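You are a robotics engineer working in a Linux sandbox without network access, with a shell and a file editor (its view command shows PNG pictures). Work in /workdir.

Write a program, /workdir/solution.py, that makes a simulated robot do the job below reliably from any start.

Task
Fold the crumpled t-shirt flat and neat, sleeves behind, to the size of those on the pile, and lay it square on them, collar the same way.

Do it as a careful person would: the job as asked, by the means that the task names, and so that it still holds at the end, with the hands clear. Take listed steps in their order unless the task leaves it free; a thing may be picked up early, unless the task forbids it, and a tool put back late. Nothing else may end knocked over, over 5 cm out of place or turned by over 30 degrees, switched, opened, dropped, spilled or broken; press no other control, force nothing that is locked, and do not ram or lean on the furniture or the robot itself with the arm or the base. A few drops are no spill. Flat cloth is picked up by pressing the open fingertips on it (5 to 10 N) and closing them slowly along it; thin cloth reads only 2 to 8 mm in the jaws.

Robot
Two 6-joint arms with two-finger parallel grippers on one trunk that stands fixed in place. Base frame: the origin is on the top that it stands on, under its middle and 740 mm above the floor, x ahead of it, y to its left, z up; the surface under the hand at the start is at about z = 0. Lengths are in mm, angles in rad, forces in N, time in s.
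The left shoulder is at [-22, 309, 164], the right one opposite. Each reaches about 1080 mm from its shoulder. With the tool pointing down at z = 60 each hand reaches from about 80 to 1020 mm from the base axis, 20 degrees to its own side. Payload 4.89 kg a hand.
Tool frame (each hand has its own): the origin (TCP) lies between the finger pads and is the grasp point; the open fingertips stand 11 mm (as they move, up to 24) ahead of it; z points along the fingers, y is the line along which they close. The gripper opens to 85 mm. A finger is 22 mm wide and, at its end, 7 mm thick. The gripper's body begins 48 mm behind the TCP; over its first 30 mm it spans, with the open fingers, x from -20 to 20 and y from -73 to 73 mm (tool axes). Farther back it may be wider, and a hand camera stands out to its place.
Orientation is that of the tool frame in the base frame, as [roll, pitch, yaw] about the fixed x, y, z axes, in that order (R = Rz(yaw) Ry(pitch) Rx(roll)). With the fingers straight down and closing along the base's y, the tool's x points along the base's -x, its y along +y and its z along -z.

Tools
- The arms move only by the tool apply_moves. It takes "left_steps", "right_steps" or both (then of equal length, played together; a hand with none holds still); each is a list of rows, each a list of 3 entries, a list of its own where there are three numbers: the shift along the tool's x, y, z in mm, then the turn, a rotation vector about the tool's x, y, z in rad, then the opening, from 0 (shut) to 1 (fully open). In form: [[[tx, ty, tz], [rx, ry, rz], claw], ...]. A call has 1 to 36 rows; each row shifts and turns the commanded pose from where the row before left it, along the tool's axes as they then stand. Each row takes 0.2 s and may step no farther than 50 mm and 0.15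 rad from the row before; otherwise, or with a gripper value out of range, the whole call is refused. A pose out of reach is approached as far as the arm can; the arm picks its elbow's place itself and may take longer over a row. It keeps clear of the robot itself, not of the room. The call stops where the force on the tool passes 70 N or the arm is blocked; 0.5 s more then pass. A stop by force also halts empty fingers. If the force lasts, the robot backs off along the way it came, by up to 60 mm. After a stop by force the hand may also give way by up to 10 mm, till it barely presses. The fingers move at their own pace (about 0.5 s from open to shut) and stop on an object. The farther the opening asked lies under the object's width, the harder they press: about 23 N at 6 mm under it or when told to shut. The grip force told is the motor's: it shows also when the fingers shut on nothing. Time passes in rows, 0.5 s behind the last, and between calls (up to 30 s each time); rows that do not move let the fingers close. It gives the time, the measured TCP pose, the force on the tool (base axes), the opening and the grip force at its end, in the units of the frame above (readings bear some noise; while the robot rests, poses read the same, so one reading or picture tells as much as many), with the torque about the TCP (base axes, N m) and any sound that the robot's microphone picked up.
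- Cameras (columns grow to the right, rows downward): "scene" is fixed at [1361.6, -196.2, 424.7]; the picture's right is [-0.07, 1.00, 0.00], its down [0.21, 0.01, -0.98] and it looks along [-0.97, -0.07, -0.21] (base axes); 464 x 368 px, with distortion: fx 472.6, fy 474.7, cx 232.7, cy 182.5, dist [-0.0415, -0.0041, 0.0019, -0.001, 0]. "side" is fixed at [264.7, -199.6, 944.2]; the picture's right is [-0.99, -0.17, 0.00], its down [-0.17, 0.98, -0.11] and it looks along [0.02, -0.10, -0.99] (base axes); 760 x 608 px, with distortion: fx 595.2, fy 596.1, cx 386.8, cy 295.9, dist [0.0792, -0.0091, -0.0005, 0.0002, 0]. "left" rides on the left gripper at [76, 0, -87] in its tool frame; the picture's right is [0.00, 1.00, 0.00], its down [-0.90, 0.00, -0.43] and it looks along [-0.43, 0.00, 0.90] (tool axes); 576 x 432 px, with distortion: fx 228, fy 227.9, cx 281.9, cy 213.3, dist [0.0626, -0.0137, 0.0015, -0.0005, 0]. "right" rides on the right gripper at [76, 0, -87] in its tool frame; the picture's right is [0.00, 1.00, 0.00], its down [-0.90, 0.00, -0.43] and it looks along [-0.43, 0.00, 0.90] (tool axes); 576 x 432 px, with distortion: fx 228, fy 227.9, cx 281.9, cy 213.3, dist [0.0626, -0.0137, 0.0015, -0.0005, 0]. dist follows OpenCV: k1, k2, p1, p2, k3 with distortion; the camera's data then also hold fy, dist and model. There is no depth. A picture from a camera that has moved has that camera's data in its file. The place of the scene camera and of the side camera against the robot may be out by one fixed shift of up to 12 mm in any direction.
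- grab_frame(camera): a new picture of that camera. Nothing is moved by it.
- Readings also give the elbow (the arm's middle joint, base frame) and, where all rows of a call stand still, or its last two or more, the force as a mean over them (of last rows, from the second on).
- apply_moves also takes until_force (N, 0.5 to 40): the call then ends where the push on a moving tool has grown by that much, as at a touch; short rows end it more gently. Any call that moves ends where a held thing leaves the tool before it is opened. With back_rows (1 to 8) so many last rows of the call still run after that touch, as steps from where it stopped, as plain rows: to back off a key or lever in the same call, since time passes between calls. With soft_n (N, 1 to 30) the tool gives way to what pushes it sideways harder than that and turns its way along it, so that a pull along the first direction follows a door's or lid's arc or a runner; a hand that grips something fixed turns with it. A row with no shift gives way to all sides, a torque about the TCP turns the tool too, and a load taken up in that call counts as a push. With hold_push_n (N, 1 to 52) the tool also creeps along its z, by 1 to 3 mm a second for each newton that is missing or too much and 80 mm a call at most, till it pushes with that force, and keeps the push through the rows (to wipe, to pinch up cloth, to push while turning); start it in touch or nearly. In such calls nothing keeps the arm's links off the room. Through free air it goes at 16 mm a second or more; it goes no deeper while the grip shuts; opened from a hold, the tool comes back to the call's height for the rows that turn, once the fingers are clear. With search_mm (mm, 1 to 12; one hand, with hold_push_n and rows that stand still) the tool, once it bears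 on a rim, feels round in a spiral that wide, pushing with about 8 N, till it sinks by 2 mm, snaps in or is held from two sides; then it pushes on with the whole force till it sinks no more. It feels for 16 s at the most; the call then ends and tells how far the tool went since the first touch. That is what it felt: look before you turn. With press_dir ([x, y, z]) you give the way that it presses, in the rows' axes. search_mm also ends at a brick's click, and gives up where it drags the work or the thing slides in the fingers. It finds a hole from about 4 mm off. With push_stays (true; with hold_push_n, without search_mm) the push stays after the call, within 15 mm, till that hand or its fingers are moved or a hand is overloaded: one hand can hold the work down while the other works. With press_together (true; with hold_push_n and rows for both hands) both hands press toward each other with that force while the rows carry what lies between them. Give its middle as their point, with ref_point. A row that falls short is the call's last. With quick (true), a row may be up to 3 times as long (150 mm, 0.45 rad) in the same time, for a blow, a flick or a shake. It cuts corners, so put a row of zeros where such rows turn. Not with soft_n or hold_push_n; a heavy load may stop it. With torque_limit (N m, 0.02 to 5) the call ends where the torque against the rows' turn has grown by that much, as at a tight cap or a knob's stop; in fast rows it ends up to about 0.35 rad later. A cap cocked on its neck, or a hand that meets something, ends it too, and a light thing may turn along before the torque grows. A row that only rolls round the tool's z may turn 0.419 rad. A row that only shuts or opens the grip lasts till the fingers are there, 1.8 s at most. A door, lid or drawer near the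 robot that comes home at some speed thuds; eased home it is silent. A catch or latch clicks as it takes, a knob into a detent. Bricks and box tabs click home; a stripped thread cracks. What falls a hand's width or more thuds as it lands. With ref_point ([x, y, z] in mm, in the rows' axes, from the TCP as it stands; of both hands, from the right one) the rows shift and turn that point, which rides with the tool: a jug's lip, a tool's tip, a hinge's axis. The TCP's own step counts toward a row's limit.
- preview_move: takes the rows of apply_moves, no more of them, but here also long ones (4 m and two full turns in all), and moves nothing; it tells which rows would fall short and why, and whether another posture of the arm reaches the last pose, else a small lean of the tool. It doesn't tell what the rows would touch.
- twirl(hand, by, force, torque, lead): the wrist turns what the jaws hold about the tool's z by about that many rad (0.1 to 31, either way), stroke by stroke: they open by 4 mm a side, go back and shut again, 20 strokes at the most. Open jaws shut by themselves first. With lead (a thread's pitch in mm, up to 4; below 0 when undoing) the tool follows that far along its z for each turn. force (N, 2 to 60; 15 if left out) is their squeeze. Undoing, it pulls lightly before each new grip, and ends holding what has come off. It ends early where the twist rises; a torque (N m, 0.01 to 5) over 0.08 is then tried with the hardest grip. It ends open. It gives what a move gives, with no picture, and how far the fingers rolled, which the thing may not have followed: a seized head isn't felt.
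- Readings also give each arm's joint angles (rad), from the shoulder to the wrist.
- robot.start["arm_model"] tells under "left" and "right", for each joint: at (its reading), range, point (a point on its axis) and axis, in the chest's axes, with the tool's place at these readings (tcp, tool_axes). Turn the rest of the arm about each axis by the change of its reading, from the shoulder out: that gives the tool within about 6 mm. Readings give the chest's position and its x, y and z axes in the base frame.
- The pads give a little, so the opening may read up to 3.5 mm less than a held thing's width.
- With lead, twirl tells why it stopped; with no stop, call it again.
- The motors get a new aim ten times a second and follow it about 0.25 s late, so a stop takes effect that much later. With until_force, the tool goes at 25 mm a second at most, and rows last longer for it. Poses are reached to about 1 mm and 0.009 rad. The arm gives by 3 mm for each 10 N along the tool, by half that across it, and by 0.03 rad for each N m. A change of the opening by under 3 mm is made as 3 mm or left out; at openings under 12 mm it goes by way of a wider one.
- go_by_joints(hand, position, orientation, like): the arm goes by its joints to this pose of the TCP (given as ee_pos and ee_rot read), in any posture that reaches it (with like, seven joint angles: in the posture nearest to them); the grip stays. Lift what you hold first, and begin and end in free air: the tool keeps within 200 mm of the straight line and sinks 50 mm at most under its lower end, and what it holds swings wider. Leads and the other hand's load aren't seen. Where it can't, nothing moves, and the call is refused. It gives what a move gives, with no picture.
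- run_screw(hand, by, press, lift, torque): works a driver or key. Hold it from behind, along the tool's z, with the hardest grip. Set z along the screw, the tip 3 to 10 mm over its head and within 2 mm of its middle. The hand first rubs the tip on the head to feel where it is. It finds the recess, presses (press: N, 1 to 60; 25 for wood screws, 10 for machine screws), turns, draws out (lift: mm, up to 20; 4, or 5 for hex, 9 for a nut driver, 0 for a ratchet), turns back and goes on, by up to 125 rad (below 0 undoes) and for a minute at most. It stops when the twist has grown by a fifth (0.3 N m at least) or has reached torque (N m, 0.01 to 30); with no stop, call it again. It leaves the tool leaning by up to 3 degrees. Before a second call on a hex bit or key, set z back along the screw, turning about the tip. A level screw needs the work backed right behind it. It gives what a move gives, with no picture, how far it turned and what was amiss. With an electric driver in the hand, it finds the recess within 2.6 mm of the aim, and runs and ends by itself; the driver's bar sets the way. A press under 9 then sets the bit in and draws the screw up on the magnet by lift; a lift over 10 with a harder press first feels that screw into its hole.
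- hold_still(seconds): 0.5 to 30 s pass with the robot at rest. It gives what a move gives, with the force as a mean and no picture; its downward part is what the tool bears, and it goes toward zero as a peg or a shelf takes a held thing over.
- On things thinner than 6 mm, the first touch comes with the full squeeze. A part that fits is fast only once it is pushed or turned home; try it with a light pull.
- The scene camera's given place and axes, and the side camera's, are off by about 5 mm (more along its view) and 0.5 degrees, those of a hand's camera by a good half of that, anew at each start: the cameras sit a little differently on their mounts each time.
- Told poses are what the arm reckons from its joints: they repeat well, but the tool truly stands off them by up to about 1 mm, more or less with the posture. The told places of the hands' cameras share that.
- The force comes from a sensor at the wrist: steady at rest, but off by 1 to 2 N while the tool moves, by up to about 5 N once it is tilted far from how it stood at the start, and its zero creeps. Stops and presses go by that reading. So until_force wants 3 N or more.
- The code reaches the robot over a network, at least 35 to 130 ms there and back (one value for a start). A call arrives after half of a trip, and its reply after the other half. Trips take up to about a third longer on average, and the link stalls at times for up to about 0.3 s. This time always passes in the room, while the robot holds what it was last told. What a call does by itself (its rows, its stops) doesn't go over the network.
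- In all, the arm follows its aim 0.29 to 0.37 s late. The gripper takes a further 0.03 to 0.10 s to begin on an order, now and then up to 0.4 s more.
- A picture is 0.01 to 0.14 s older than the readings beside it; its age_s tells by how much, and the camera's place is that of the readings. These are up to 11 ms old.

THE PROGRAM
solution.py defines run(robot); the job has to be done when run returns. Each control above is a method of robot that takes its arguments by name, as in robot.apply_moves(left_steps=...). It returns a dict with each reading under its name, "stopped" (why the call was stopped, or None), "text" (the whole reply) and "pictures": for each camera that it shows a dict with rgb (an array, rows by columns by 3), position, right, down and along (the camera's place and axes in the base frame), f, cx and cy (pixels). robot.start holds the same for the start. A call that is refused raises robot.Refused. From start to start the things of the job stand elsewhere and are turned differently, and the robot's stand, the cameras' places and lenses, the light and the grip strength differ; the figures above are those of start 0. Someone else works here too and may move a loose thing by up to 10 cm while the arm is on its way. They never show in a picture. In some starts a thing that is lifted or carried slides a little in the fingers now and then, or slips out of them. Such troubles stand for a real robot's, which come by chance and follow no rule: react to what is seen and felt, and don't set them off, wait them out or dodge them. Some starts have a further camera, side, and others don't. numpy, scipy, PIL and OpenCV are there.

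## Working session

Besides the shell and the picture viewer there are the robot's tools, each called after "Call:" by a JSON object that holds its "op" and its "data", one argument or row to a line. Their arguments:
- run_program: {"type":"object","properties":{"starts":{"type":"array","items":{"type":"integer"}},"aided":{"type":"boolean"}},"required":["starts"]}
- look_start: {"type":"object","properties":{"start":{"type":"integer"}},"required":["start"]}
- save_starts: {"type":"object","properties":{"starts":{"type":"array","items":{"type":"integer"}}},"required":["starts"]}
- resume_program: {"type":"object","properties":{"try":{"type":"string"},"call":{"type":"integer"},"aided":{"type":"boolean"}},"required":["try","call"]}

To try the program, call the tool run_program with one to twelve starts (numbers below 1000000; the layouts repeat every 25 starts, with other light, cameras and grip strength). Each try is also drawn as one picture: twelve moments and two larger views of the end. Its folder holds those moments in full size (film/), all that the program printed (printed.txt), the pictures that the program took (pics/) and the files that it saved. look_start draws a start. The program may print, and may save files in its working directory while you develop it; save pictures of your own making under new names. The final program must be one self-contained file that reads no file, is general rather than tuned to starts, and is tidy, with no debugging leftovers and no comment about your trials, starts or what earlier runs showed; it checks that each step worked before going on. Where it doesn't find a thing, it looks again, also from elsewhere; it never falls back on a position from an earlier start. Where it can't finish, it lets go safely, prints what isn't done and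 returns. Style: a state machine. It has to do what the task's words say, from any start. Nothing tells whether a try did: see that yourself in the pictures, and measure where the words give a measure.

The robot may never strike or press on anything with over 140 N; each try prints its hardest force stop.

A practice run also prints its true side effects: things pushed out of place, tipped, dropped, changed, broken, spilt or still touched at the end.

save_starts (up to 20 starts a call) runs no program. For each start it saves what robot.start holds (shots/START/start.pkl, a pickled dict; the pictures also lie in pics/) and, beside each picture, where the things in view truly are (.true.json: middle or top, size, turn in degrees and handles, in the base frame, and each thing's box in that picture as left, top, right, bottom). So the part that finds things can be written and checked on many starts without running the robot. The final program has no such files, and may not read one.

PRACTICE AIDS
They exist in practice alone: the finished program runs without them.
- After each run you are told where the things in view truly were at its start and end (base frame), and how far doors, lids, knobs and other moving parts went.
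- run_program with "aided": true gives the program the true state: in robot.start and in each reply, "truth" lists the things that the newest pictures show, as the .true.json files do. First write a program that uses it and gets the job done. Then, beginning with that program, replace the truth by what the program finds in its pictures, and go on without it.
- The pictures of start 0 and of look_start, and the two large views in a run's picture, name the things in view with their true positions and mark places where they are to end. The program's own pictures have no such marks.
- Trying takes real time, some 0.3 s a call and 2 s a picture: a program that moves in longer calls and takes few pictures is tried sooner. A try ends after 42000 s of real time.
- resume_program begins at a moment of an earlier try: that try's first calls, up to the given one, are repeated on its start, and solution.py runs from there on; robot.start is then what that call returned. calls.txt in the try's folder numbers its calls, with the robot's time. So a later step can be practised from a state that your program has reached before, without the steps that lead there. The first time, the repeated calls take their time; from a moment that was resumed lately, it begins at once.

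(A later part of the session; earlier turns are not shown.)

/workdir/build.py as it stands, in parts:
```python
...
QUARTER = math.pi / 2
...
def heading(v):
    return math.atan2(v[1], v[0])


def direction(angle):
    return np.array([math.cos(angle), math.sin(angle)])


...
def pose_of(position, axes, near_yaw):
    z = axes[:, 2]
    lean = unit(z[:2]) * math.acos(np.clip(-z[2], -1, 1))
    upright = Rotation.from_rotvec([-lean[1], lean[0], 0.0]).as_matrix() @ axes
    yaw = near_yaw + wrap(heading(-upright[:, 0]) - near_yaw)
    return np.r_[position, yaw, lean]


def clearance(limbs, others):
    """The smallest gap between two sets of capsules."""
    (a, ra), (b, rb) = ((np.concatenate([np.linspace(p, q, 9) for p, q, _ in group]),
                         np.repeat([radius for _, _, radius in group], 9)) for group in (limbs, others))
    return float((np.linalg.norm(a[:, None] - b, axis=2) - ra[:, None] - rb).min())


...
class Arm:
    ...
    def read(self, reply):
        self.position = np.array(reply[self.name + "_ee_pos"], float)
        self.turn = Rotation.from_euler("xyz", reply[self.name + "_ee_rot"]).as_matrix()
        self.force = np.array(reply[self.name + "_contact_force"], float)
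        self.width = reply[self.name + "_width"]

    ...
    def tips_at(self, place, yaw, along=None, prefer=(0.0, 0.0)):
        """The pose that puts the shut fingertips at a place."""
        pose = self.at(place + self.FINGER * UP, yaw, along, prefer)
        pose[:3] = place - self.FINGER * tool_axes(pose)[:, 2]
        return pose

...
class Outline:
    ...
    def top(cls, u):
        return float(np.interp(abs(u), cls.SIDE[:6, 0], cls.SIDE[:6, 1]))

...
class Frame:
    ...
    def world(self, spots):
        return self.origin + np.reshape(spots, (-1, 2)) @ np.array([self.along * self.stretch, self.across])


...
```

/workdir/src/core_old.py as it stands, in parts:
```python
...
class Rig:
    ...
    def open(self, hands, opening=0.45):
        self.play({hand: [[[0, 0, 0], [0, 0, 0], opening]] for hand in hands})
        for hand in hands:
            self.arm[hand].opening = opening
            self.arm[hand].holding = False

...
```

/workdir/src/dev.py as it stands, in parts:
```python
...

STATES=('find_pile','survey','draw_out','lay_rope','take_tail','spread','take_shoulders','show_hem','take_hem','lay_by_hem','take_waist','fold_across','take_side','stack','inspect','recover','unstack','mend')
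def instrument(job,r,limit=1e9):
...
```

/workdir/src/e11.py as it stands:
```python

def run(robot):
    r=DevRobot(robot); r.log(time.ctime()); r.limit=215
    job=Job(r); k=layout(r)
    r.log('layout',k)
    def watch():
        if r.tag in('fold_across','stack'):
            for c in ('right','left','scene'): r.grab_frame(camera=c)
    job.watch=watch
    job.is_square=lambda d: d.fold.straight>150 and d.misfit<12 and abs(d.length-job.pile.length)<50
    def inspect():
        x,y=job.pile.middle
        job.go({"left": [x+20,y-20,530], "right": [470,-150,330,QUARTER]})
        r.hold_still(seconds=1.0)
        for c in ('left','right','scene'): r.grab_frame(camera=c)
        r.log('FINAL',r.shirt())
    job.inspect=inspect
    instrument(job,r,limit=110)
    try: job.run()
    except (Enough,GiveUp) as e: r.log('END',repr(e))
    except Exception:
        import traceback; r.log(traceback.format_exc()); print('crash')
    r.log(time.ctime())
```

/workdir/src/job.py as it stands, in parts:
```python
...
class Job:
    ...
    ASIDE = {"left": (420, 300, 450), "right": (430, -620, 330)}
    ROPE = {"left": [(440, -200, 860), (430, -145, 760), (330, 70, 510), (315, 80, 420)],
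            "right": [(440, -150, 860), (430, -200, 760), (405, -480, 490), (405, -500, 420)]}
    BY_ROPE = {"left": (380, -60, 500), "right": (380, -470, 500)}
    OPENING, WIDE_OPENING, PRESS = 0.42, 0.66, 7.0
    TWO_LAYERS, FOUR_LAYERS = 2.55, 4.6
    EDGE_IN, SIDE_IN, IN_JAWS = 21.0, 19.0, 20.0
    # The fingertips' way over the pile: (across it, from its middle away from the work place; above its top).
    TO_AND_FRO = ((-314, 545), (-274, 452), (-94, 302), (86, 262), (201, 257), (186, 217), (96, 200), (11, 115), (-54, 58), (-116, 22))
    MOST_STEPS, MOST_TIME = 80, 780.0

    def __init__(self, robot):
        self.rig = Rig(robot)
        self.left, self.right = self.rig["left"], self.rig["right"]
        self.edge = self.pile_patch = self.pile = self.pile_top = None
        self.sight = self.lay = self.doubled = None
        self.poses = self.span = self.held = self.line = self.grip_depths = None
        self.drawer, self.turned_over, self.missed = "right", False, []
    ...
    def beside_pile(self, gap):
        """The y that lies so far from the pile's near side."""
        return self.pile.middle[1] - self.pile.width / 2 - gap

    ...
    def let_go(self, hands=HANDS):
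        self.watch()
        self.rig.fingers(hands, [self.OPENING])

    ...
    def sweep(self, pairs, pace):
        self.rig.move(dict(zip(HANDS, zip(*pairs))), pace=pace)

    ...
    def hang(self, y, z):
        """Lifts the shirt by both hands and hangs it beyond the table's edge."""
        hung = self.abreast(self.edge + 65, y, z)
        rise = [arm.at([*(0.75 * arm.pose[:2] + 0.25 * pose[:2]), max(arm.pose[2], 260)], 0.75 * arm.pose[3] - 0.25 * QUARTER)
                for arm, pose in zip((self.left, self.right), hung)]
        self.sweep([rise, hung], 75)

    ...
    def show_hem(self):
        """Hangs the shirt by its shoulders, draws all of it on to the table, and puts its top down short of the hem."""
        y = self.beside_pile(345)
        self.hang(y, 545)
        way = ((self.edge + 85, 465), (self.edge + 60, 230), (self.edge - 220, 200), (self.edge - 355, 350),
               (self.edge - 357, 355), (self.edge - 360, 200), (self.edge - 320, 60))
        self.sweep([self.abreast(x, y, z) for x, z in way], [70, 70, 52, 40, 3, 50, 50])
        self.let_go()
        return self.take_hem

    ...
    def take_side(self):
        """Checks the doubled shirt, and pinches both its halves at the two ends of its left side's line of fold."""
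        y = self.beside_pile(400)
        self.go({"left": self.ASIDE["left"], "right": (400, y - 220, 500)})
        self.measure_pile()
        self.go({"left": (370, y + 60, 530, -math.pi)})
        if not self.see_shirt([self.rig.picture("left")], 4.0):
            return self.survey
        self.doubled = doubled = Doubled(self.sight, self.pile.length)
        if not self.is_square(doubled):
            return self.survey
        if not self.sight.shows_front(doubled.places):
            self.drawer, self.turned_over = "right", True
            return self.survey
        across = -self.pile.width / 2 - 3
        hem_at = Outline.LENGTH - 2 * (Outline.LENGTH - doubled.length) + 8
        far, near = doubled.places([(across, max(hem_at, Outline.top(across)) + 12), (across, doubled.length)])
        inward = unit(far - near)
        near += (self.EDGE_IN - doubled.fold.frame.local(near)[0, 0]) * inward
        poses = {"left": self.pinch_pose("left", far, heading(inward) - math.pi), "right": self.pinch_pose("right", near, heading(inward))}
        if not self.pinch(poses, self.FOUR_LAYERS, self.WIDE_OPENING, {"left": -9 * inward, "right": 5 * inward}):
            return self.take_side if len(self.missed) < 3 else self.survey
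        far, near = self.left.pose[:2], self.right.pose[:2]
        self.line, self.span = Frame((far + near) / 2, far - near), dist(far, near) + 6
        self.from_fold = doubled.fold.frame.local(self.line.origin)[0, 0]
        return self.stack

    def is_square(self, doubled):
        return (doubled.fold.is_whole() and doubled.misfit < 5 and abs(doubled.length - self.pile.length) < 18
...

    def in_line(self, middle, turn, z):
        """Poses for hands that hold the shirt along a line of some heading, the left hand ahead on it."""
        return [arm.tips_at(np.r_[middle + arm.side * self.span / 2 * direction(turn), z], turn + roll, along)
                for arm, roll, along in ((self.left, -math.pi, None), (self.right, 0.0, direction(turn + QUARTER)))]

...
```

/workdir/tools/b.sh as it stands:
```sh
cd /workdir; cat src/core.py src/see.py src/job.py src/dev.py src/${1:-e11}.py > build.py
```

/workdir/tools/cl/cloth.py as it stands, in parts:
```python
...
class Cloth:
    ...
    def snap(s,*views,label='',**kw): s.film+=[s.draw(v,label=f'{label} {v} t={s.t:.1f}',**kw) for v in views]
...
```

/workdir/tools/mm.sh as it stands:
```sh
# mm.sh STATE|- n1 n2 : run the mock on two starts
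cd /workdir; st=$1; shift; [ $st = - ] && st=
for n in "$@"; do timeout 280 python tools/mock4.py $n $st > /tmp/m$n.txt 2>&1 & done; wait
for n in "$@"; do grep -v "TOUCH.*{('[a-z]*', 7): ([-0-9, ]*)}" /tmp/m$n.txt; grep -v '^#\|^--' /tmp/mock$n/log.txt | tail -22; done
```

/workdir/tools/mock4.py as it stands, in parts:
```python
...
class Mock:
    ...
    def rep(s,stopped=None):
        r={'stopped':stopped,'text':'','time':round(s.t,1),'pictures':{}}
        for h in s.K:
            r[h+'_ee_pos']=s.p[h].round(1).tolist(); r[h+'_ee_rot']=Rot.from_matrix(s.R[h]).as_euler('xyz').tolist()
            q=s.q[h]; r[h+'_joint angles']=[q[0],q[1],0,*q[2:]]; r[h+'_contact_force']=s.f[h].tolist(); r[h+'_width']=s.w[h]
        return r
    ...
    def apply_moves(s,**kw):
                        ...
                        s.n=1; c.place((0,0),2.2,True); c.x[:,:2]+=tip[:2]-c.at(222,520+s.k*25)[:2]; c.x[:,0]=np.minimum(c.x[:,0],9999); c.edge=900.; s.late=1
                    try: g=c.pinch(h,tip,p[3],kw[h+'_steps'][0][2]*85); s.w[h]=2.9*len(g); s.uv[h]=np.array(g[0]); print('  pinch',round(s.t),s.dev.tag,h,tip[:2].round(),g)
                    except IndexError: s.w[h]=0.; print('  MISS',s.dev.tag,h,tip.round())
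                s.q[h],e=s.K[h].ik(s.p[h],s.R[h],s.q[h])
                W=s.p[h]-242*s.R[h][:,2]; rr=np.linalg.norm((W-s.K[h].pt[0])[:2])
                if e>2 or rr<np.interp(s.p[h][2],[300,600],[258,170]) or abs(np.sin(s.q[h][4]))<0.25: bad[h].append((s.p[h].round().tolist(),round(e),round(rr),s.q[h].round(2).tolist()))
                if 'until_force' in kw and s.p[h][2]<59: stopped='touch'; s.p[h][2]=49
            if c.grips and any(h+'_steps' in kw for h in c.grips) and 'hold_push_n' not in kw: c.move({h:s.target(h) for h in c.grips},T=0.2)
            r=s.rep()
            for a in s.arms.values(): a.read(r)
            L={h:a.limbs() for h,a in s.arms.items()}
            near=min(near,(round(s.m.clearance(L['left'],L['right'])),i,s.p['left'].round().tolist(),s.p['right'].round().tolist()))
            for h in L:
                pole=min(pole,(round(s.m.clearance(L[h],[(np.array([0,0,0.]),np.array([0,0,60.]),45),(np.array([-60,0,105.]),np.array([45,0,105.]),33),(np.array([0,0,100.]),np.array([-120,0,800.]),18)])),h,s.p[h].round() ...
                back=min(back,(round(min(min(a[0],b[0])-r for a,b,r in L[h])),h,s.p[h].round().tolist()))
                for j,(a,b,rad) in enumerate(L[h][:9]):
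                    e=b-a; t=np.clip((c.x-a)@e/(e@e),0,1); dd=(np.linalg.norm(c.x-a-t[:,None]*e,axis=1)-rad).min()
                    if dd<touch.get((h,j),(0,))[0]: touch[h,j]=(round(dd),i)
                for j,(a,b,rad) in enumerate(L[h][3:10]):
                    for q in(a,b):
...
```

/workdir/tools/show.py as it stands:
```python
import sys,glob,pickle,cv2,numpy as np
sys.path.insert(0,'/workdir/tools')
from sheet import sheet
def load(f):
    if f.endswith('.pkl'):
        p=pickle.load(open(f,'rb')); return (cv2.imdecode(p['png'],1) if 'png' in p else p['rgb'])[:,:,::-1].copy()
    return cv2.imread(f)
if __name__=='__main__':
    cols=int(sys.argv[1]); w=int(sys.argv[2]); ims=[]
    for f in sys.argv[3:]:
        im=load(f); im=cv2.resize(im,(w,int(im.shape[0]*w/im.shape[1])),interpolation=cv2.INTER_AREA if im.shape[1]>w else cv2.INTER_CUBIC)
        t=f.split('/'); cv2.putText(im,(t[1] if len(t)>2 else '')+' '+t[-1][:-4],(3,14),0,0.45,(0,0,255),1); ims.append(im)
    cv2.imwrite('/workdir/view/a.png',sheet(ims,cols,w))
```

View /tmp/mock0/film.png

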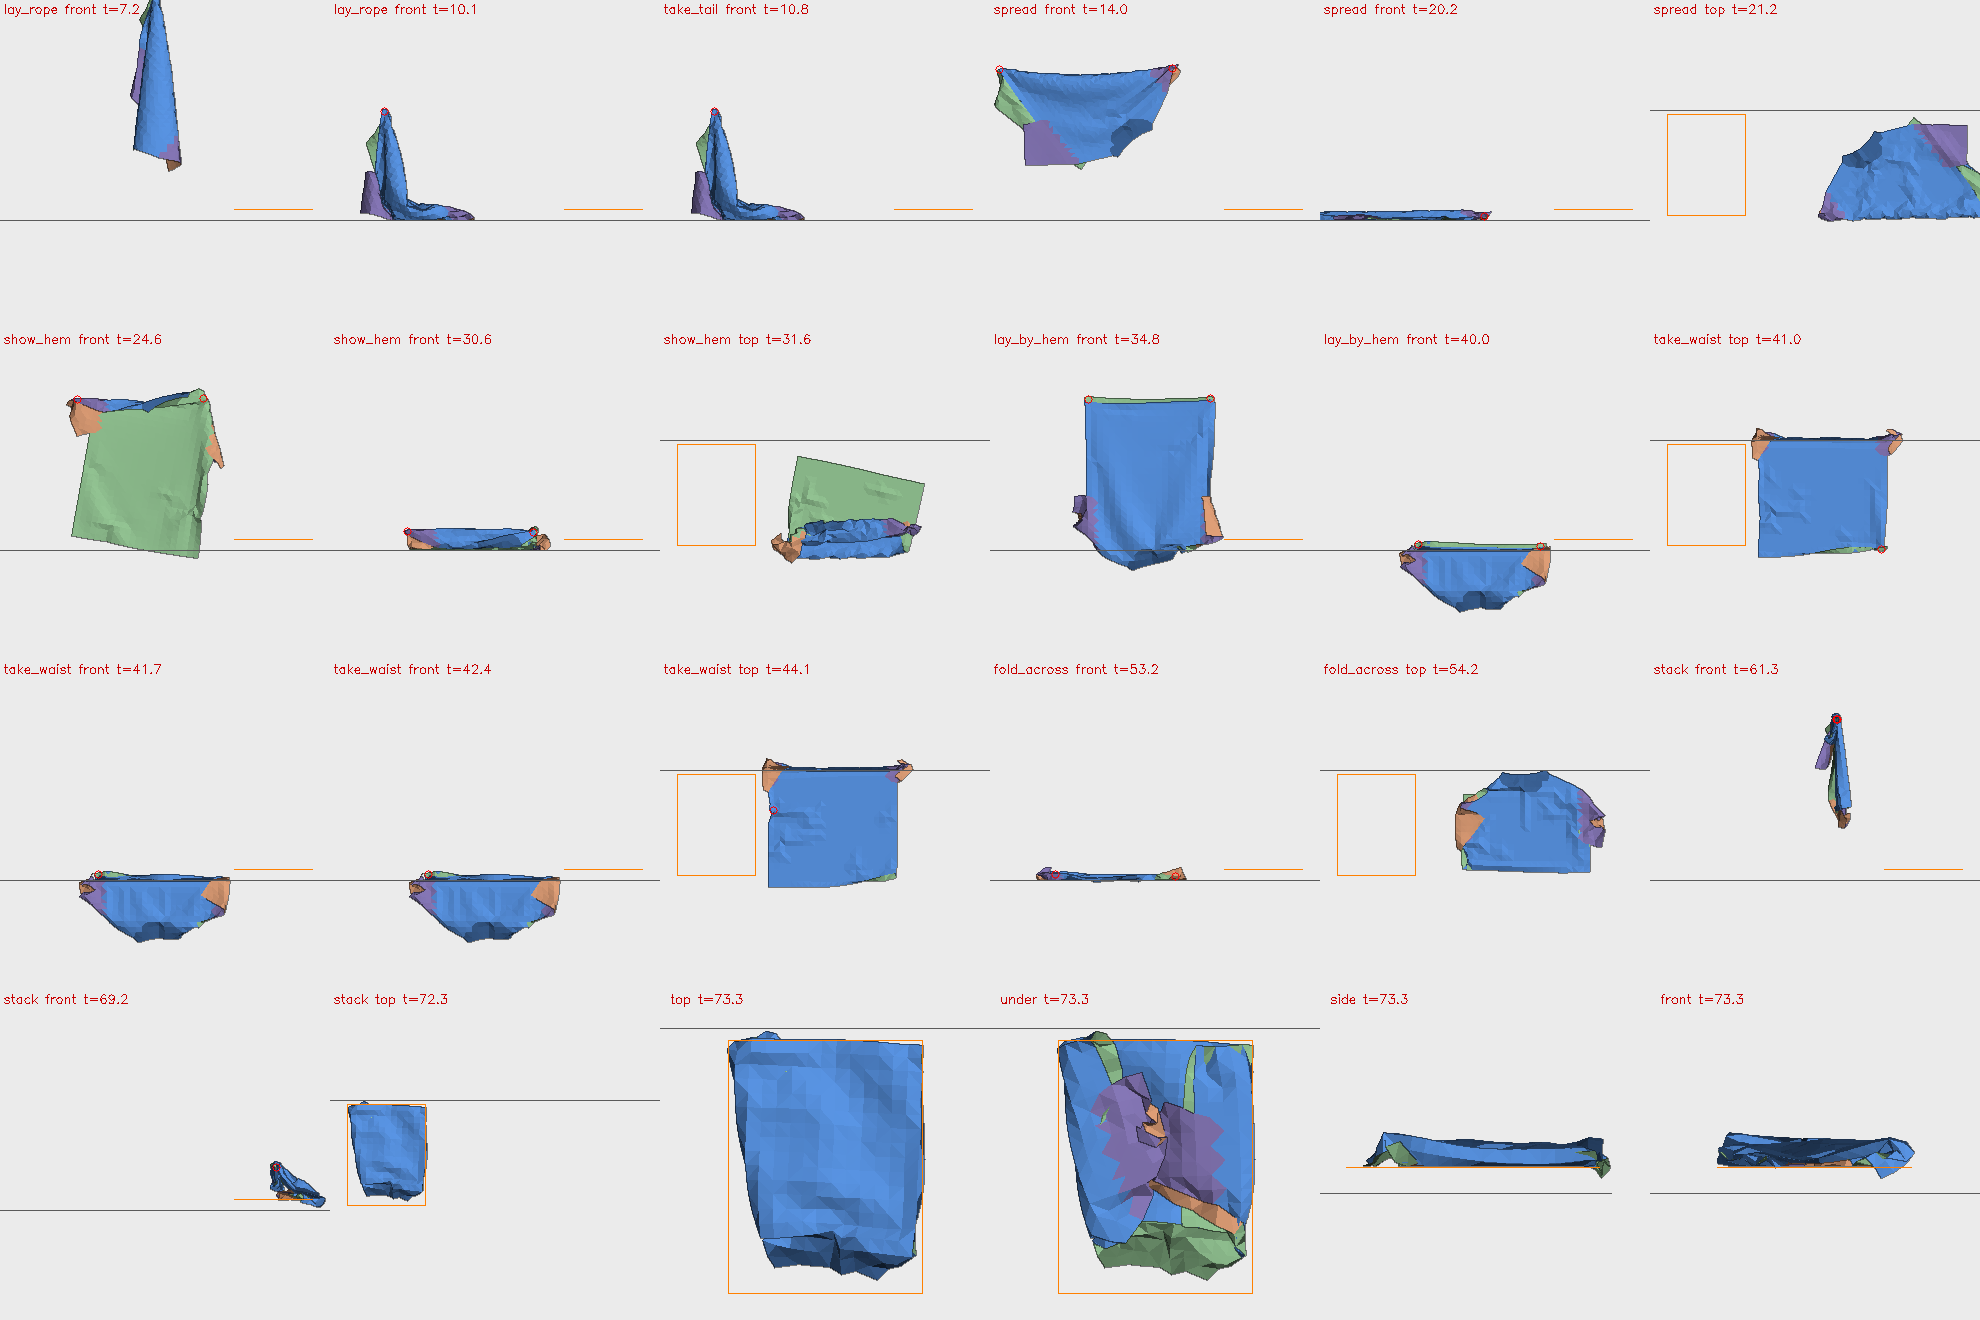

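View /tmp/mock1/film.png

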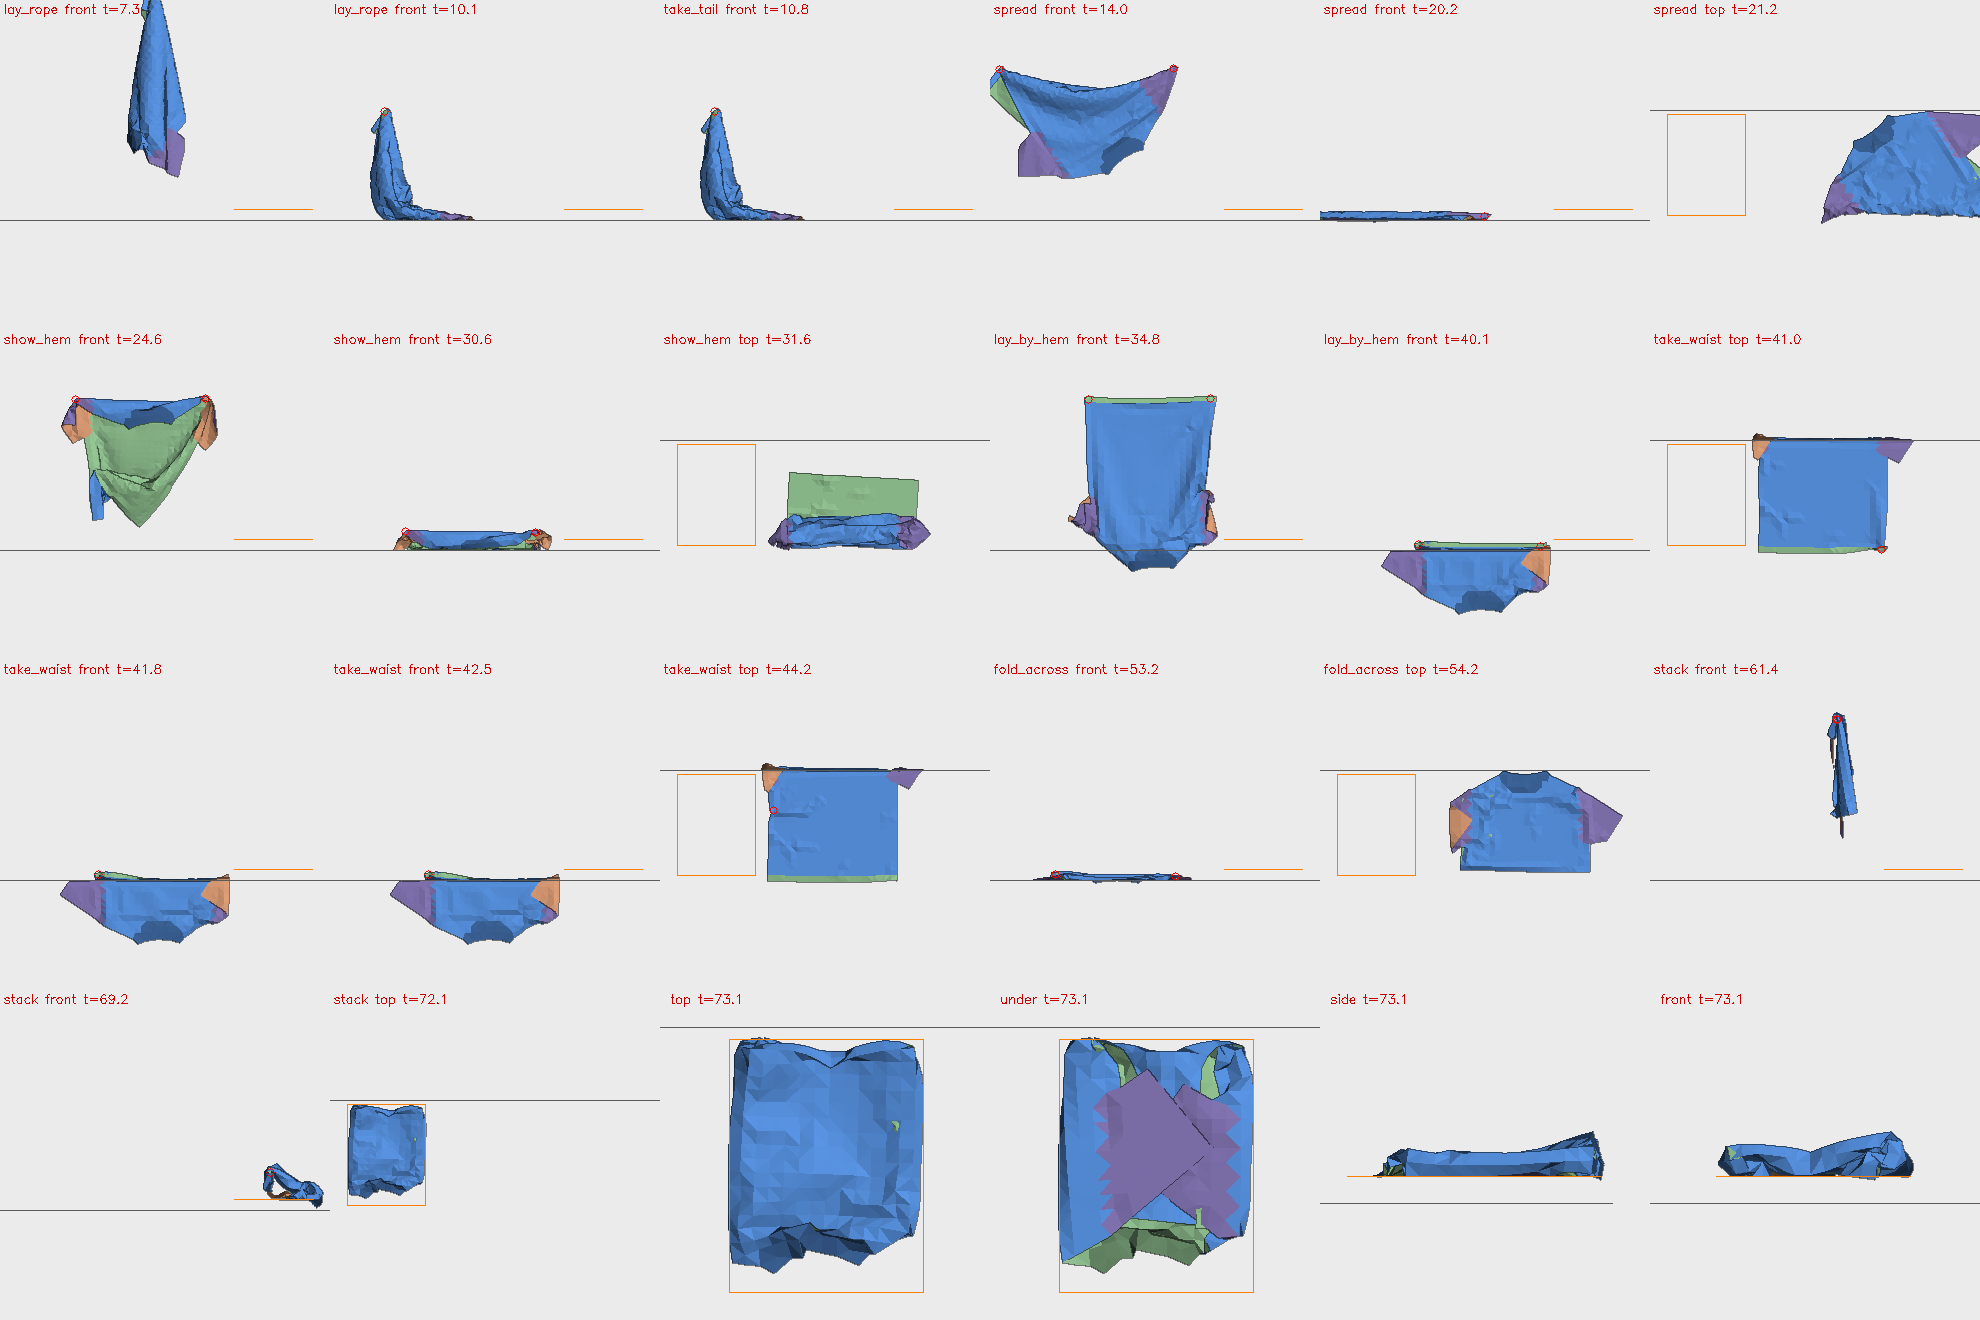

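```bash
cd /workdir; cat tools/cl/n2.py tools/cl/n3.py; tail -12 tools/cl/paths.py; python - <<'E'
s=open('tools/mock4.py').read()
s=s.replace("            r=s.rep()\n            for a in s.arms","            if os.environ.get('FILM')==s.dev.tag and c.grips and i%int(os.environ.get('STEP',4))==0: c.snap(*os.environ.get('VIEWS','side,top').split(','),label=f'{i}',size=330,span=700)\n            r=s.rep()\n            for a in s.arms")
s=s.replace("near=min(near,(round(s.m.clearance(L['left'],L['right'])),i,s.p['left'].round().tolist(),s.p['right'].round().tolist()))","""cl=round(s.m.clearance(L['left'],L['right']))
            if cl<min(35,near[0]): near=(cl,i,s.p['left'].round().tolist(),s.p['right'].round().tolist(),min((round(s.m.clearance([a],[b])),j,k) for j,a in enumerate(L['left']) for k,b in enumerate(L['right'])),[s.m.pose_of(s.p[h],s.R[h],0)[3:].round(2).tolist() for h in L])""")
s=s.replace("r.m=m\n    else","r.m=m; r.c.film=[]\n    else")
open('tools/mock4.py','w').write(s)
E
FILM=stack VIEWS=side sh tools/mm.sh stack 1
```

```text
from n1 import *
def make(k):
    Lg,mu,mut=((14,0.7,0.5),(11,0.7,0.5),(17,0.7,0.5),(14,0.45,0.45))[k]
    c=Cloth(Lg=Lg,mu=mu,mut=mut,seed=k); c.edge=2000; c.place((790,-130),math.pi,True)
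    mv=two(c,c.at(-215,362),c.at(215,362),Q,40)
    mv(500,-160,260); mv(620,-250,430,375); c.edge=550; c.wait(0.8); mv(615,-250,50,350); mv(275,-250,18,260); mv(185,-250,11,120); c.wait(0.5); c.release(); c.wait(0.6)
    c.snap('top','under'); f=c.film; c.film=[]; c.boxes=[PILE]
    # hang it over the pile
    a,b=c.at(-143,85),c.at(-143,341); print(c.pinch('L',a,0,56),c.pinch('R',b,0,56)); c.wait(0.7)
    hs=np.linalg.norm((a-b)[:2])/2+3; m=(a+b)/2; xm=165+(85+341)/2; c.hs,c.xm=hs,xm
    def mv(x,y,z,t,sp=220):
        d=np.array([math.cos(t),math.sin(t)])*hs; c.move({'L':(x+d[0],y+d[1],z,t),'R':(x-d[0],y-d[1],z,t)},sp)
    mv(m[0],m[1]-100,300,0,350); mv(m[0],m[1]-50,580,0,350)
    for j in range(1,7): mv(m[0]+(xm-m[0])*j/6,m[1]-50+(-20-m[1]+50)*j/6,580,math.pi*j/6,250)
    c.wait(1.2); c.snap('side','front'); f+=c.film; c.film=[]; pickle.dump(c,open(f'/tmp/hang{k}.pkl','wb')); return f
if __name__=='__main__':
    t=time.time(); sheet(sum(Pool(2).map(make,range(4)),[]),4); print(time.time()-t)
from ex import *
P={'A':[(200,540),(240,500),(480,310),(340,190),(180,62)],
   'B':[(200,540),(240,500),(440,380),(500,320),(420,300),(320,240),(230,150),(170,62)],
   'C':[(170,540),(210,490),(420,340),(450,290),(350,265),(260,205),(200,130),(165,62)],
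   'D':[(240,560),(260,510),(400,400),(440,330),(340,280),(250,200),(190,120),(160,62)],
   }
exec(open('paths.py').read()) if os.path.exists('paths.py') else None
def trial(a):
    name,k=a; c=pickle.load(open(f'/tmp/hang{k}.pkl','rb')); hs,xm=c.hs,c.xm
    mv=lambda y,z,sp=170: c.move({'L':(xm-hs,y,z),'R':(xm+hs,y,z)},sp)
    mv(P[name][0][0],580); c.wait(0.5)
    for j,(y,z) in enumerate(P[name]):
        mv(y,z)
        if j==np.argmax([p[0] for p in P[name]]): c.snap('front',label=name,span=620,size=230,centre=(346,330,220))
    c.wait(0.4); c.release(); c.wait(0.7)
    c.snap('top','under','front',label=f'{name}{k}',span=460,centre=(346,294,40),size=230)
    z0=c.x[:,2].max(); h=c.x[c.x[:,2].argmax()]; name+=f' z0 {z0:.0f}'
    hi=c.x[c.x[:,2].argmax()].round()
    print(name,k,report(c),hi,flush=True); return c.film
if __name__=='__main__':
    t=time.time(); sheet(sum(Pool(2).map(trial,[(a[0],int(a[1])) for a in sys.argv[1:]]),[]),8); print(time.time()-t)
I=[(-20,580),(20,490),(200,340),(380,300),(495,295),(480,255)]
P.update(E=I+[(390,245),(290,180),(178,62)],
 F=I+[(390,230),(320,125),(250,75),(178,58)],
 G=I+[(390,250),(290,200),(215,130),(172,62)],
 )
  ARMS 134 stack (-1, 34, [258.0, 299.0, 177.0], [509.0, 305.0, 179.0], (-1, 7, 6), [[0.0, -0.28, 0.24], [-3.14, -0.0, 0.0]])
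  ARMS 136 stack (29, 0, [256.0, 259.0, 140.0], [510.0, 262.0, 141.0], (29, 7, 6), [[0.0, -0.2, 0.11], [-3.14, -0.0, 0.0]])
> 137 inspect
> 141 None
start 1 sim time 141 real 32
Tue Dec 29 20:01:16 2026
layout 1
FINAL {'centre': [304.0, -154.0, 16.0], 'lies_open': 0, 'own_corners': [[261.0, 237.0, 40.0], [358.0, 325.0, 59.0], [375.0, 213.0, 40.0], [350.0, 339.0, 63.0]], 'neck': [227.0, 323.0, 41.0], 'box': [[193.0, 154.0, 35.0], [537.0, 438.0, 105.0]]}
Tue Dec 29 20:01:48 2026
```

View /tmp/mock1/film.png

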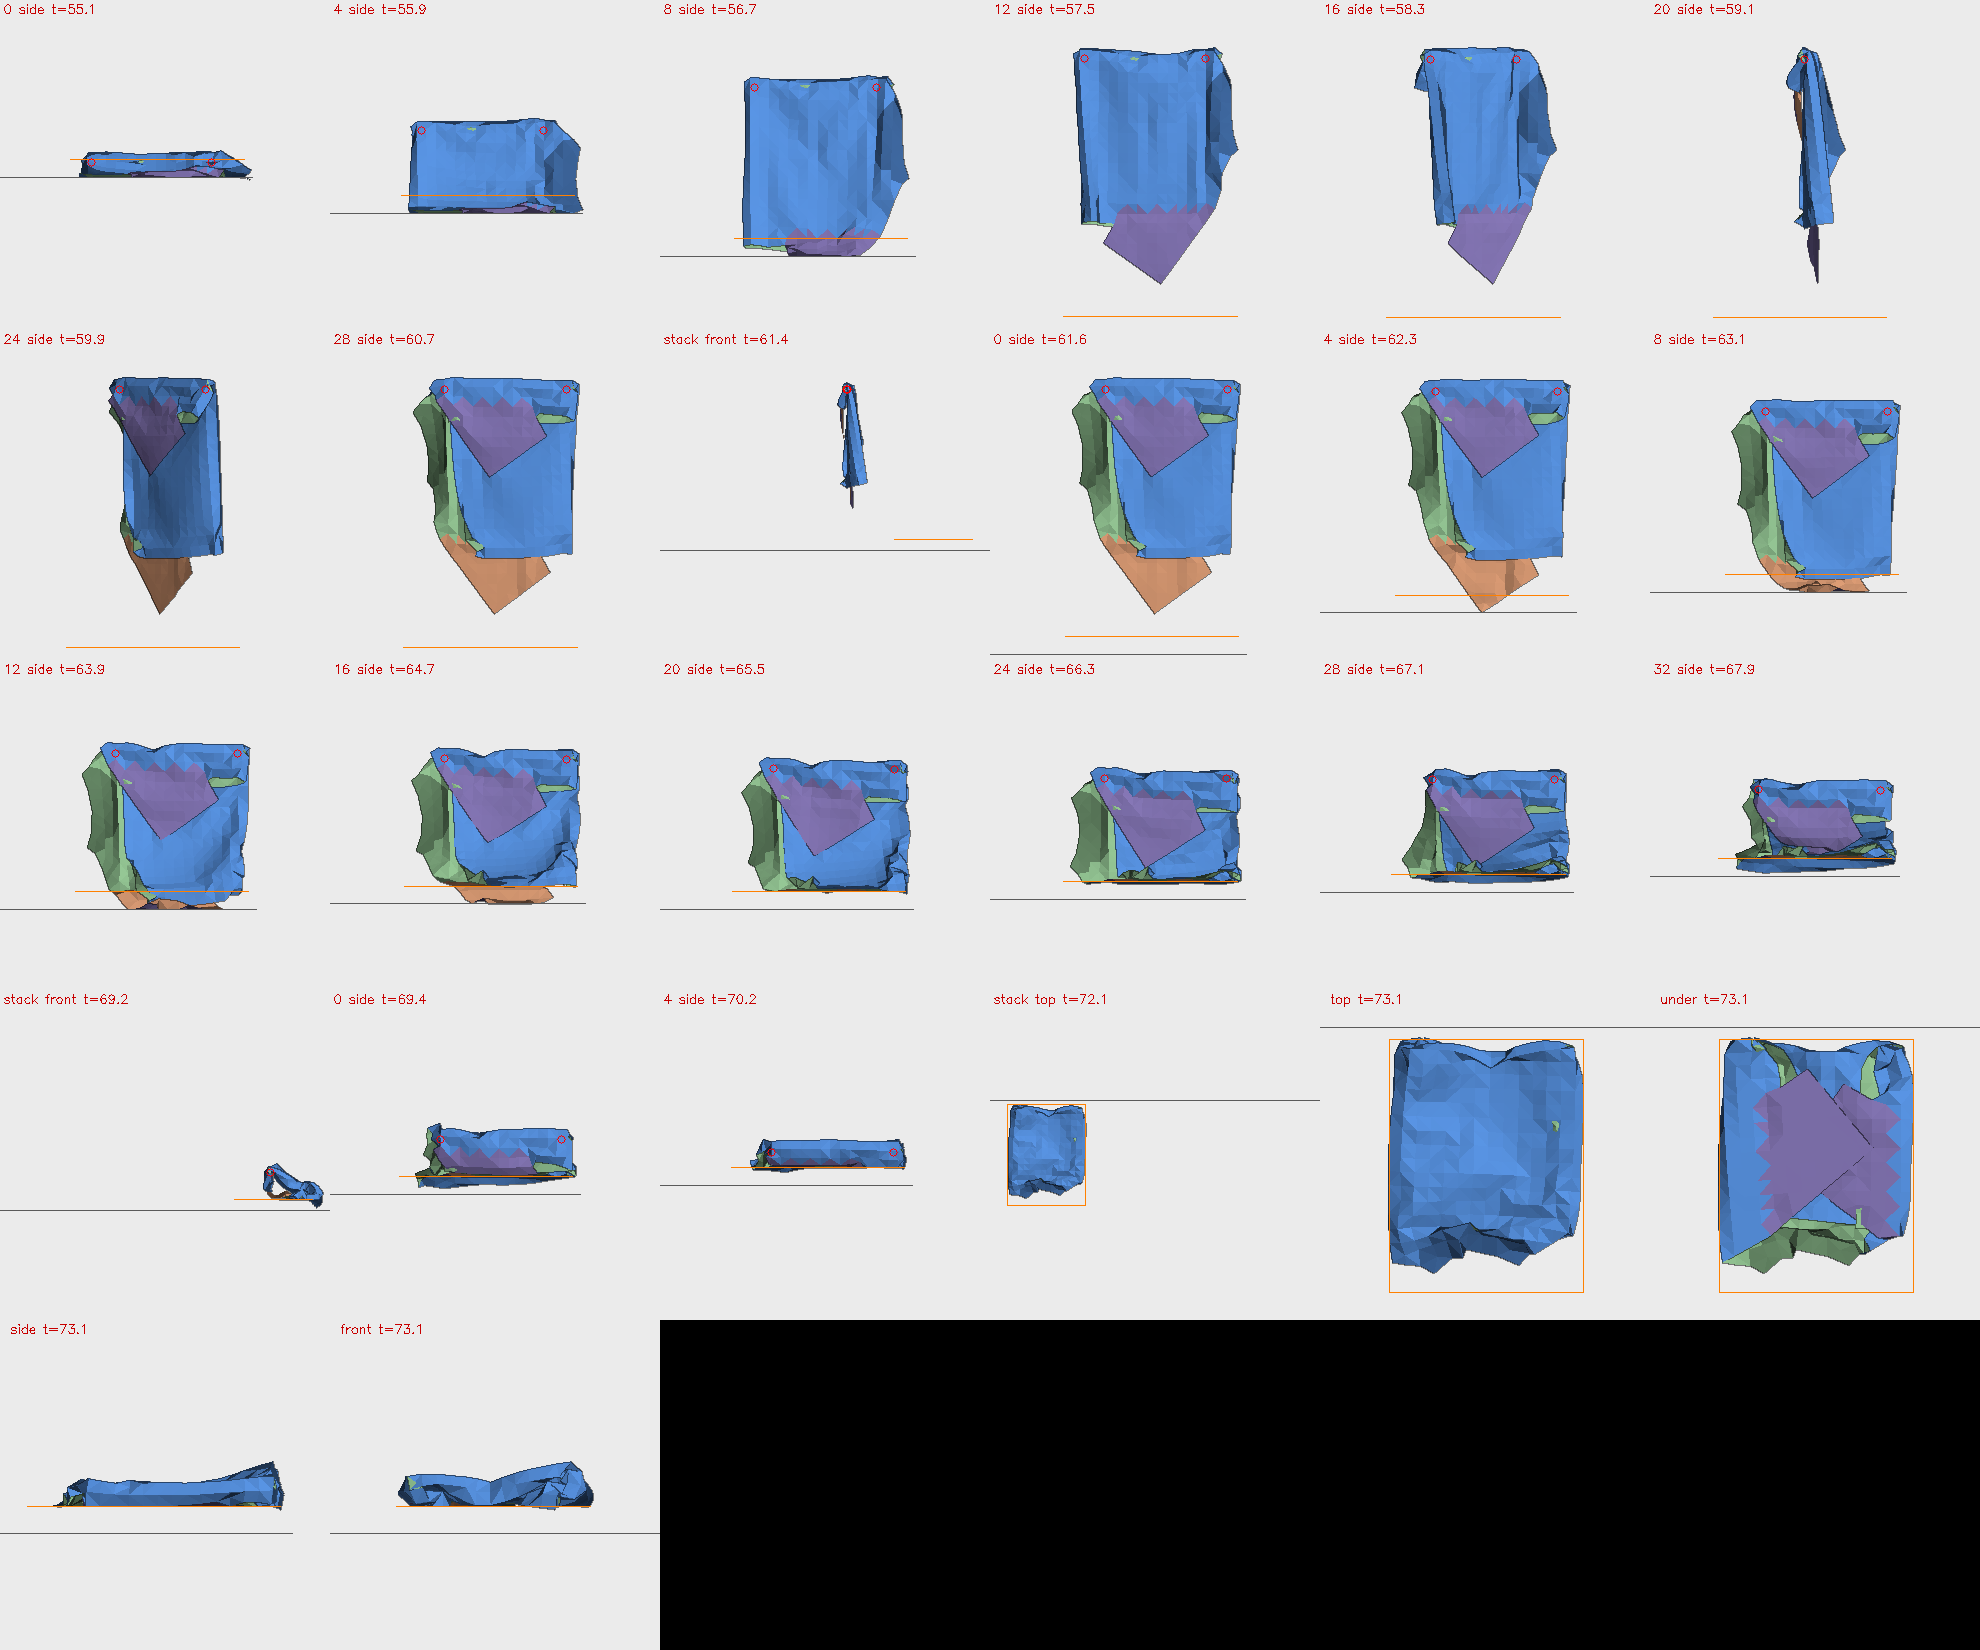

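```bash
cd /workdir; python - <<'E'
s=open('src/job.py').read()
a=s.index("    def in_line(");b=s.index("    def inspect(")
s=s[:a]+'''    def in_line(self, middle, turn, z, lean=0.0):
        """Poses for hands that hold the shirt along a line of some heading, the left hand ahead on it."""
        prefer = lean * direction(turn - QUARTER)
        return [arm.tips_at(np.r_[middle + arm.side * self.span / 2 * direction(turn), z], turn + roll, direction(turn + along), prefer)
                for arm, roll, along in ((self.left, -math.pi, 0.0), (self.right, 0.0, QUARTER))]

    def over_pile(self, across, height, lean, along=0.0):
        """Poses for those hands by the pile: across it, from its middle away from the work place, and above its top."""
        along += (self.pile.length + self.doubled.length) / 2 - self.from_fold
        return self.in_line(self.pile.frame.world([along, -across])[0], heading(self.pile.frame.along) + math.pi, self.pile_top + height, lean)

    def turn_about(self):
        """Hangs the shirt from that line and turns it about, so that its collar points the way of the pile's."""
        line, goal = self.line, self.over_pile(*self.TO_AND_FRO[0])
        first, last = heading(line.along), heading(self.pile.frame.along) + math.pi
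        lifted, turned, high = line.world([0, 50])[0], (goal[0][:2] + goal[1][:2]) / 2, self.pile_top + self.TO_AND_FRO[0][1]
        self.sweep([self.in_line(line.world([0, 20])[0], first, 90), self.in_line(line.world([0, 100])[0], first, 300), self.in_line(lifted, first, high)]
                   + [self.in_line(lifted + (turned - lifted) * part, first + (last - first) * part, high) for part in np.linspace(0, 1, 9)[1:]],
                   [35, 55, 60] + [40] * 8)
        self.watch()
        return self.stack

    def stack(self):
        """Drags the shirt's lower side on to the pile, and lays the rest back over it."""
        self.sweep([self.over_pile(*step) for step in self.TO_AND_FRO[1:]], [self.PACE] * (len(self.TO_AND_FRO) - 2) + [20])
        self.let_go()
        return self.inspect

'''+s[b:]
s=s.replace("        return self.stack\n\n    def is_square","        return self.turn_about\n\n    def is_square")
s=s.replace("""    TO_AND_FRO = ((-314, 545), (-274, 452), (-94, 302), (86, 262), (201, 257), (186, 217), (96, 200), (11, 115), (-54, 58), (-116, 22))
""","""    TO_AND_FRO = ((-314, 545, 0), (-274, 452, 0), (-94, 302, 0.1), (86, 262, 0.4), (201, 257, 0.7), (186, 217, 0.7), (96, 200, 0.5),
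                  (11, 115, 0.5), (-54, 58, 0.5), (-116, 22, 0.5))
    PACE = 34
""")
s=s.replace("""        y = self.beside_pile(345)
        self.hang(y, 545)
        way = ((self.edge + 85, 465), (self.edge + 60, 230), (self.edge - 220, 200), (self.edge - 355, 350),
               (self.edge - 357, 355), (self.edge - 360, 200), (self.edge - 320, 60))""","""        y = self.beside_pile(320)
        self.hang(y, 545)
        way = ((self.edge + 85, 465), (self.edge + 60, 230), (self.edge - 220, 200), (self.edge - 315, 375),
               (self.edge - 317, 380), (self.edge - 325, 200), (self.edge - 310, 60))""")
s=s.replace("""        y = self.beside_pile(345)
        if not self.see""","""        y = self.beside_pile(320)
        if not self.see""")
open('src/job.py','w').write(s)
s=open('src/dev.py').read().replace("'take_side','stack'","'take_side','turn_about','stack'"); open('src/dev.py','w').write(s)
s=open('src/e11.py').read().replace("('fold_across','stack')","('fold_across','turn_about','stack')"); open('src/e11.py','w').write(s)
E
sh tools/b.sh; sh tools/mm.sh - 2 3; python tools/show.py 1 1900 /tmp/mock2/film.png /tmp/mock3/film.png
```

```text
> 9 survey
> 10 draw_out
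  BACK 13 draw_out (-240, 'right', [197.0, -233.0, 374.0])
  POLE 15 draw_out (13, 'right', [144.0, -94.0, 30.0])
  pinch 18 draw_out right [144. -94.] [[225.0, 564.0]]
  POLE 18 draw_out (12, 'right', [144.0, -94.0, 25.0])
> 18 lay_rope
> 24 take_tail
  pinch 31 take_tail left [ 522. -264.] [[-300.0, 192.0], [-311.0, 162.0]]
> 31 spread
> 42 survey
> 45 take_shoulders
  pinch 51 take_shoulders left [ 277. -151.] [[-193.0, 106.0]]
  pinch 51 take_shoulders right [ 507. -409.] [[136.0, 71.0]]
> 51 show_hem
> 61 take_hem
> 64 survey
> 65 draw_out
  pinch 73 draw_out left [474.  36.] [[-204.0, 628.0]]
> 73 lay_rope
> 79 take_tail
  TOUCH 82 take_tail {('right', 7): (-3, 9), ('right', 8): (-6, 9)}
  pinch 86 take_tail right [ 350. -138.] [[190.0, 149.0], [223.0, 82.0], [143.0, 85.0], [156.0, 53.0], [112.0, 26.0]]
  TOUCH 86 take_tail {('right', 7): (-8, 8), ('right', 8): (-11, 8)}
> 86 spread
> 97 survey
> 100 draw_out
  ARMS 102 draw_out (-26, 3, [178.0, -172.0, 300.0], [430.0, -620.0, 330.0], (-26, 7, 3), [[-0.54, -0.0, -0.0], [-0.54, -0.0, 0.0]])
  ARMS 104 draw_out (17, 5, [178.0, -172.0, 70.0], [430.0, -620.0, 330.0], (17, 7, 1), [[-1.08, -0.0, -0.0], [-0.54, -0.0, 0.0]])
  pinch 108 draw_out left [ 178. -172.] [[-182.0, 585.0]]
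  ARMS 108 draw_out (17, 0, [178.0, -172.0, 30.0], [430.0, -620.0, 330.0], (17, 7, 1), [[-1.08, -0.0, -0.0], [-0.54, -0.0, 0.0]])
> 108 lay_rope
  ARMS 111 lay_rope (14, 0, [204.0, -175.0, 96.0], [430.0, -620.0, 330.0], (14, 9, 1), [[-1.08, -0.0, -0.0], [-0.54, -0.0, 0.0]])
  TOUCH 111 lay_rope {('right', 1): (-53, 4), ('right', 2): (-29, 4), ('right', 0): (-1, 4)}
> 114 take_tail
  TOUCH 117 take_tail {('right', 8): (-12, 9), ('right', 7): (-1, 9)}
  pinch 120 take_tail right [418. -30.] [[-102.0, 22.0], [-86.0, 64.0], [-21.0, 52.0]]
  TOUCH 120 take_tail {('right', 7): (-6, 8), ('right', 8): (-13, 8)}
> 120 spread
> 132 survey
> 135 draw_out
start 2 sim time 135 real 106
Tue Dec 29 20:03:44 2026
layout 2
   pile [[348. 294.]] -0.0 277 365 top 38.0 edge 550.0
   1 t=10.4 survey>draw_out
   2 t=31.2 take_tail>spread
   halves [[0.9, 34.0, 378.0], [0.9, 34.0, 352.0]] 0.985 span 355.079652748083
   3 t=45.2 survey>take_shoulders mis 0.11 signs [  12. 1844.] over False left
   4 t=63.8 take_hem>survey w 438 st 376 at [ 512. -154.] 1.0
   5 t=65.2 survey>draw_out
   6 t=85.6 take_tail>spread
   halves [[2.41, -20.0, 369.0], [2.41, 19.0, 324.0]] 1.0 span 636.7917570925147
   7 t=100.0 survey>draw_out mis 0.65 signs 0 over False left
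   8 t=120.4 take_tail>spread
   halves [[-2.23, 37.0, 233.0], [-2.23, 37.0, 233.0]] 0.97 span 566.6950563223625
   9 t=135.0 survey>draw_out mis 1.06 signs 0 over False left
END Enough()
Tue Dec 29 20:05:30 2026
> 9 survey
> 10 draw_out
  pinch 19 draw_out right [370.   2.] [[222.0, 589.0]]
> 19 lay_rope
> 25 take_tail
  pinch 31 take_tail left [ 412. -132.] [[-348.0, 189.0]]
> 31 spread
> 41 survey
> 44 draw_out
  ARMS 46 draw_out (-7, 3, [182.0, -150.0, 300.0], [430.0, -620.0, 330.0], (-7, 7, 3), [[-0.34, 0.0, 0.0], [-0.34, 0.0, -0.0]])
  ARMS 48 draw_out (31, 5, [182.0, -150.0, 70.0], [430.0, -620.0, 330.0], (31, 9, 1), [[-0.68, 0.0, 0.0], [-0.34, 0.0, -0.0]])
  pinch 52 draw_out left [ 182. -150.] [[-300.0, 181.0], [-327.0, 237.0]]
> 52 lay_rope
  ARMS 55 lay_rope (19, 0, [208.0, -155.0, 96.0], [430.0, -620.0, 330.0], (19, 9, 1), [[-0.68, 0.0, 0.0], [-0.34, 0.0, -0.0]])
  TOUCH 55 lay_rope {('right', 1): (-38, 6), ('right', 2): (-15, 6)}
> 58 take_tail
  pinch 64 take_tail right [494. -98.] [[348.0, 189.0]]
> 64 spread
> 76 survey
> 79 draw_out
  pinch 87 draw_out right [ 172. -102.] [[-312.0, 146.0], [-315.0, 199.0]]
> 87 lay_rope
  TOUCH 90 lay_rope {('right', 0): (-49, 6)}
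> 93 take_tail
  ARMS 96 take_tail (12, 6, [312.0, -302.0, 54.0], [405.0, -500.0, 420.0], (12, 8, 1), [[-0.74, -0.0, 0.0], [-1.57, 0.0, -0.0]])
  pinch 99 take_tail left [ 312. -302.] [[322.0, 202.0], [330.0, 159.0]]
  ARMS 99 take_tail (19, 0, [312.0, -302.0, 30.0], [405.0, -500.0, 420.0], (19, 8, 1), [[-0.74, -0.0, 0.0], [-1.57, 0.0, -0.0]])
> 99 spread
> 110 survey
> 113 draw_out
start 3 sim time 113 real 88
Tue Dec 29 20:03:44 2026
layout 3
   pile [[348. 294.]] -0.0 277 365 top 38.0 edge 550.0
   1 t=10.4 survey>draw_out
   2 t=31.0 take_tail>spread
   halves [[0.92, 51.0, 392.0], [0.92, 51.0, 368.0]] 0.985 span 708
   3 t=44.0 survey>draw_out mis 0.12 signs [  12. 1804.] over False left
   4 t=64.4 take_tail>spread
   halves [[2.43, -8.0, 392.0], [2.68, 16.0, 355.0]] 1.0 span 668.4381112272868
   5 t=78.8 survey>draw_out mis 0.56 signs [3. 0.] over True right
   6 t=99.2 take_tail>spread
   halves [[0.66, 5.0, 394.0], [0.56, 5.0, 377.0]] 0.97 span 634.7532856896097
   7 t=113.4 survey>draw_out mis 0.69 signs 0 over True right
END Enough()
Tue Dec 29 20:05:11 2026
```

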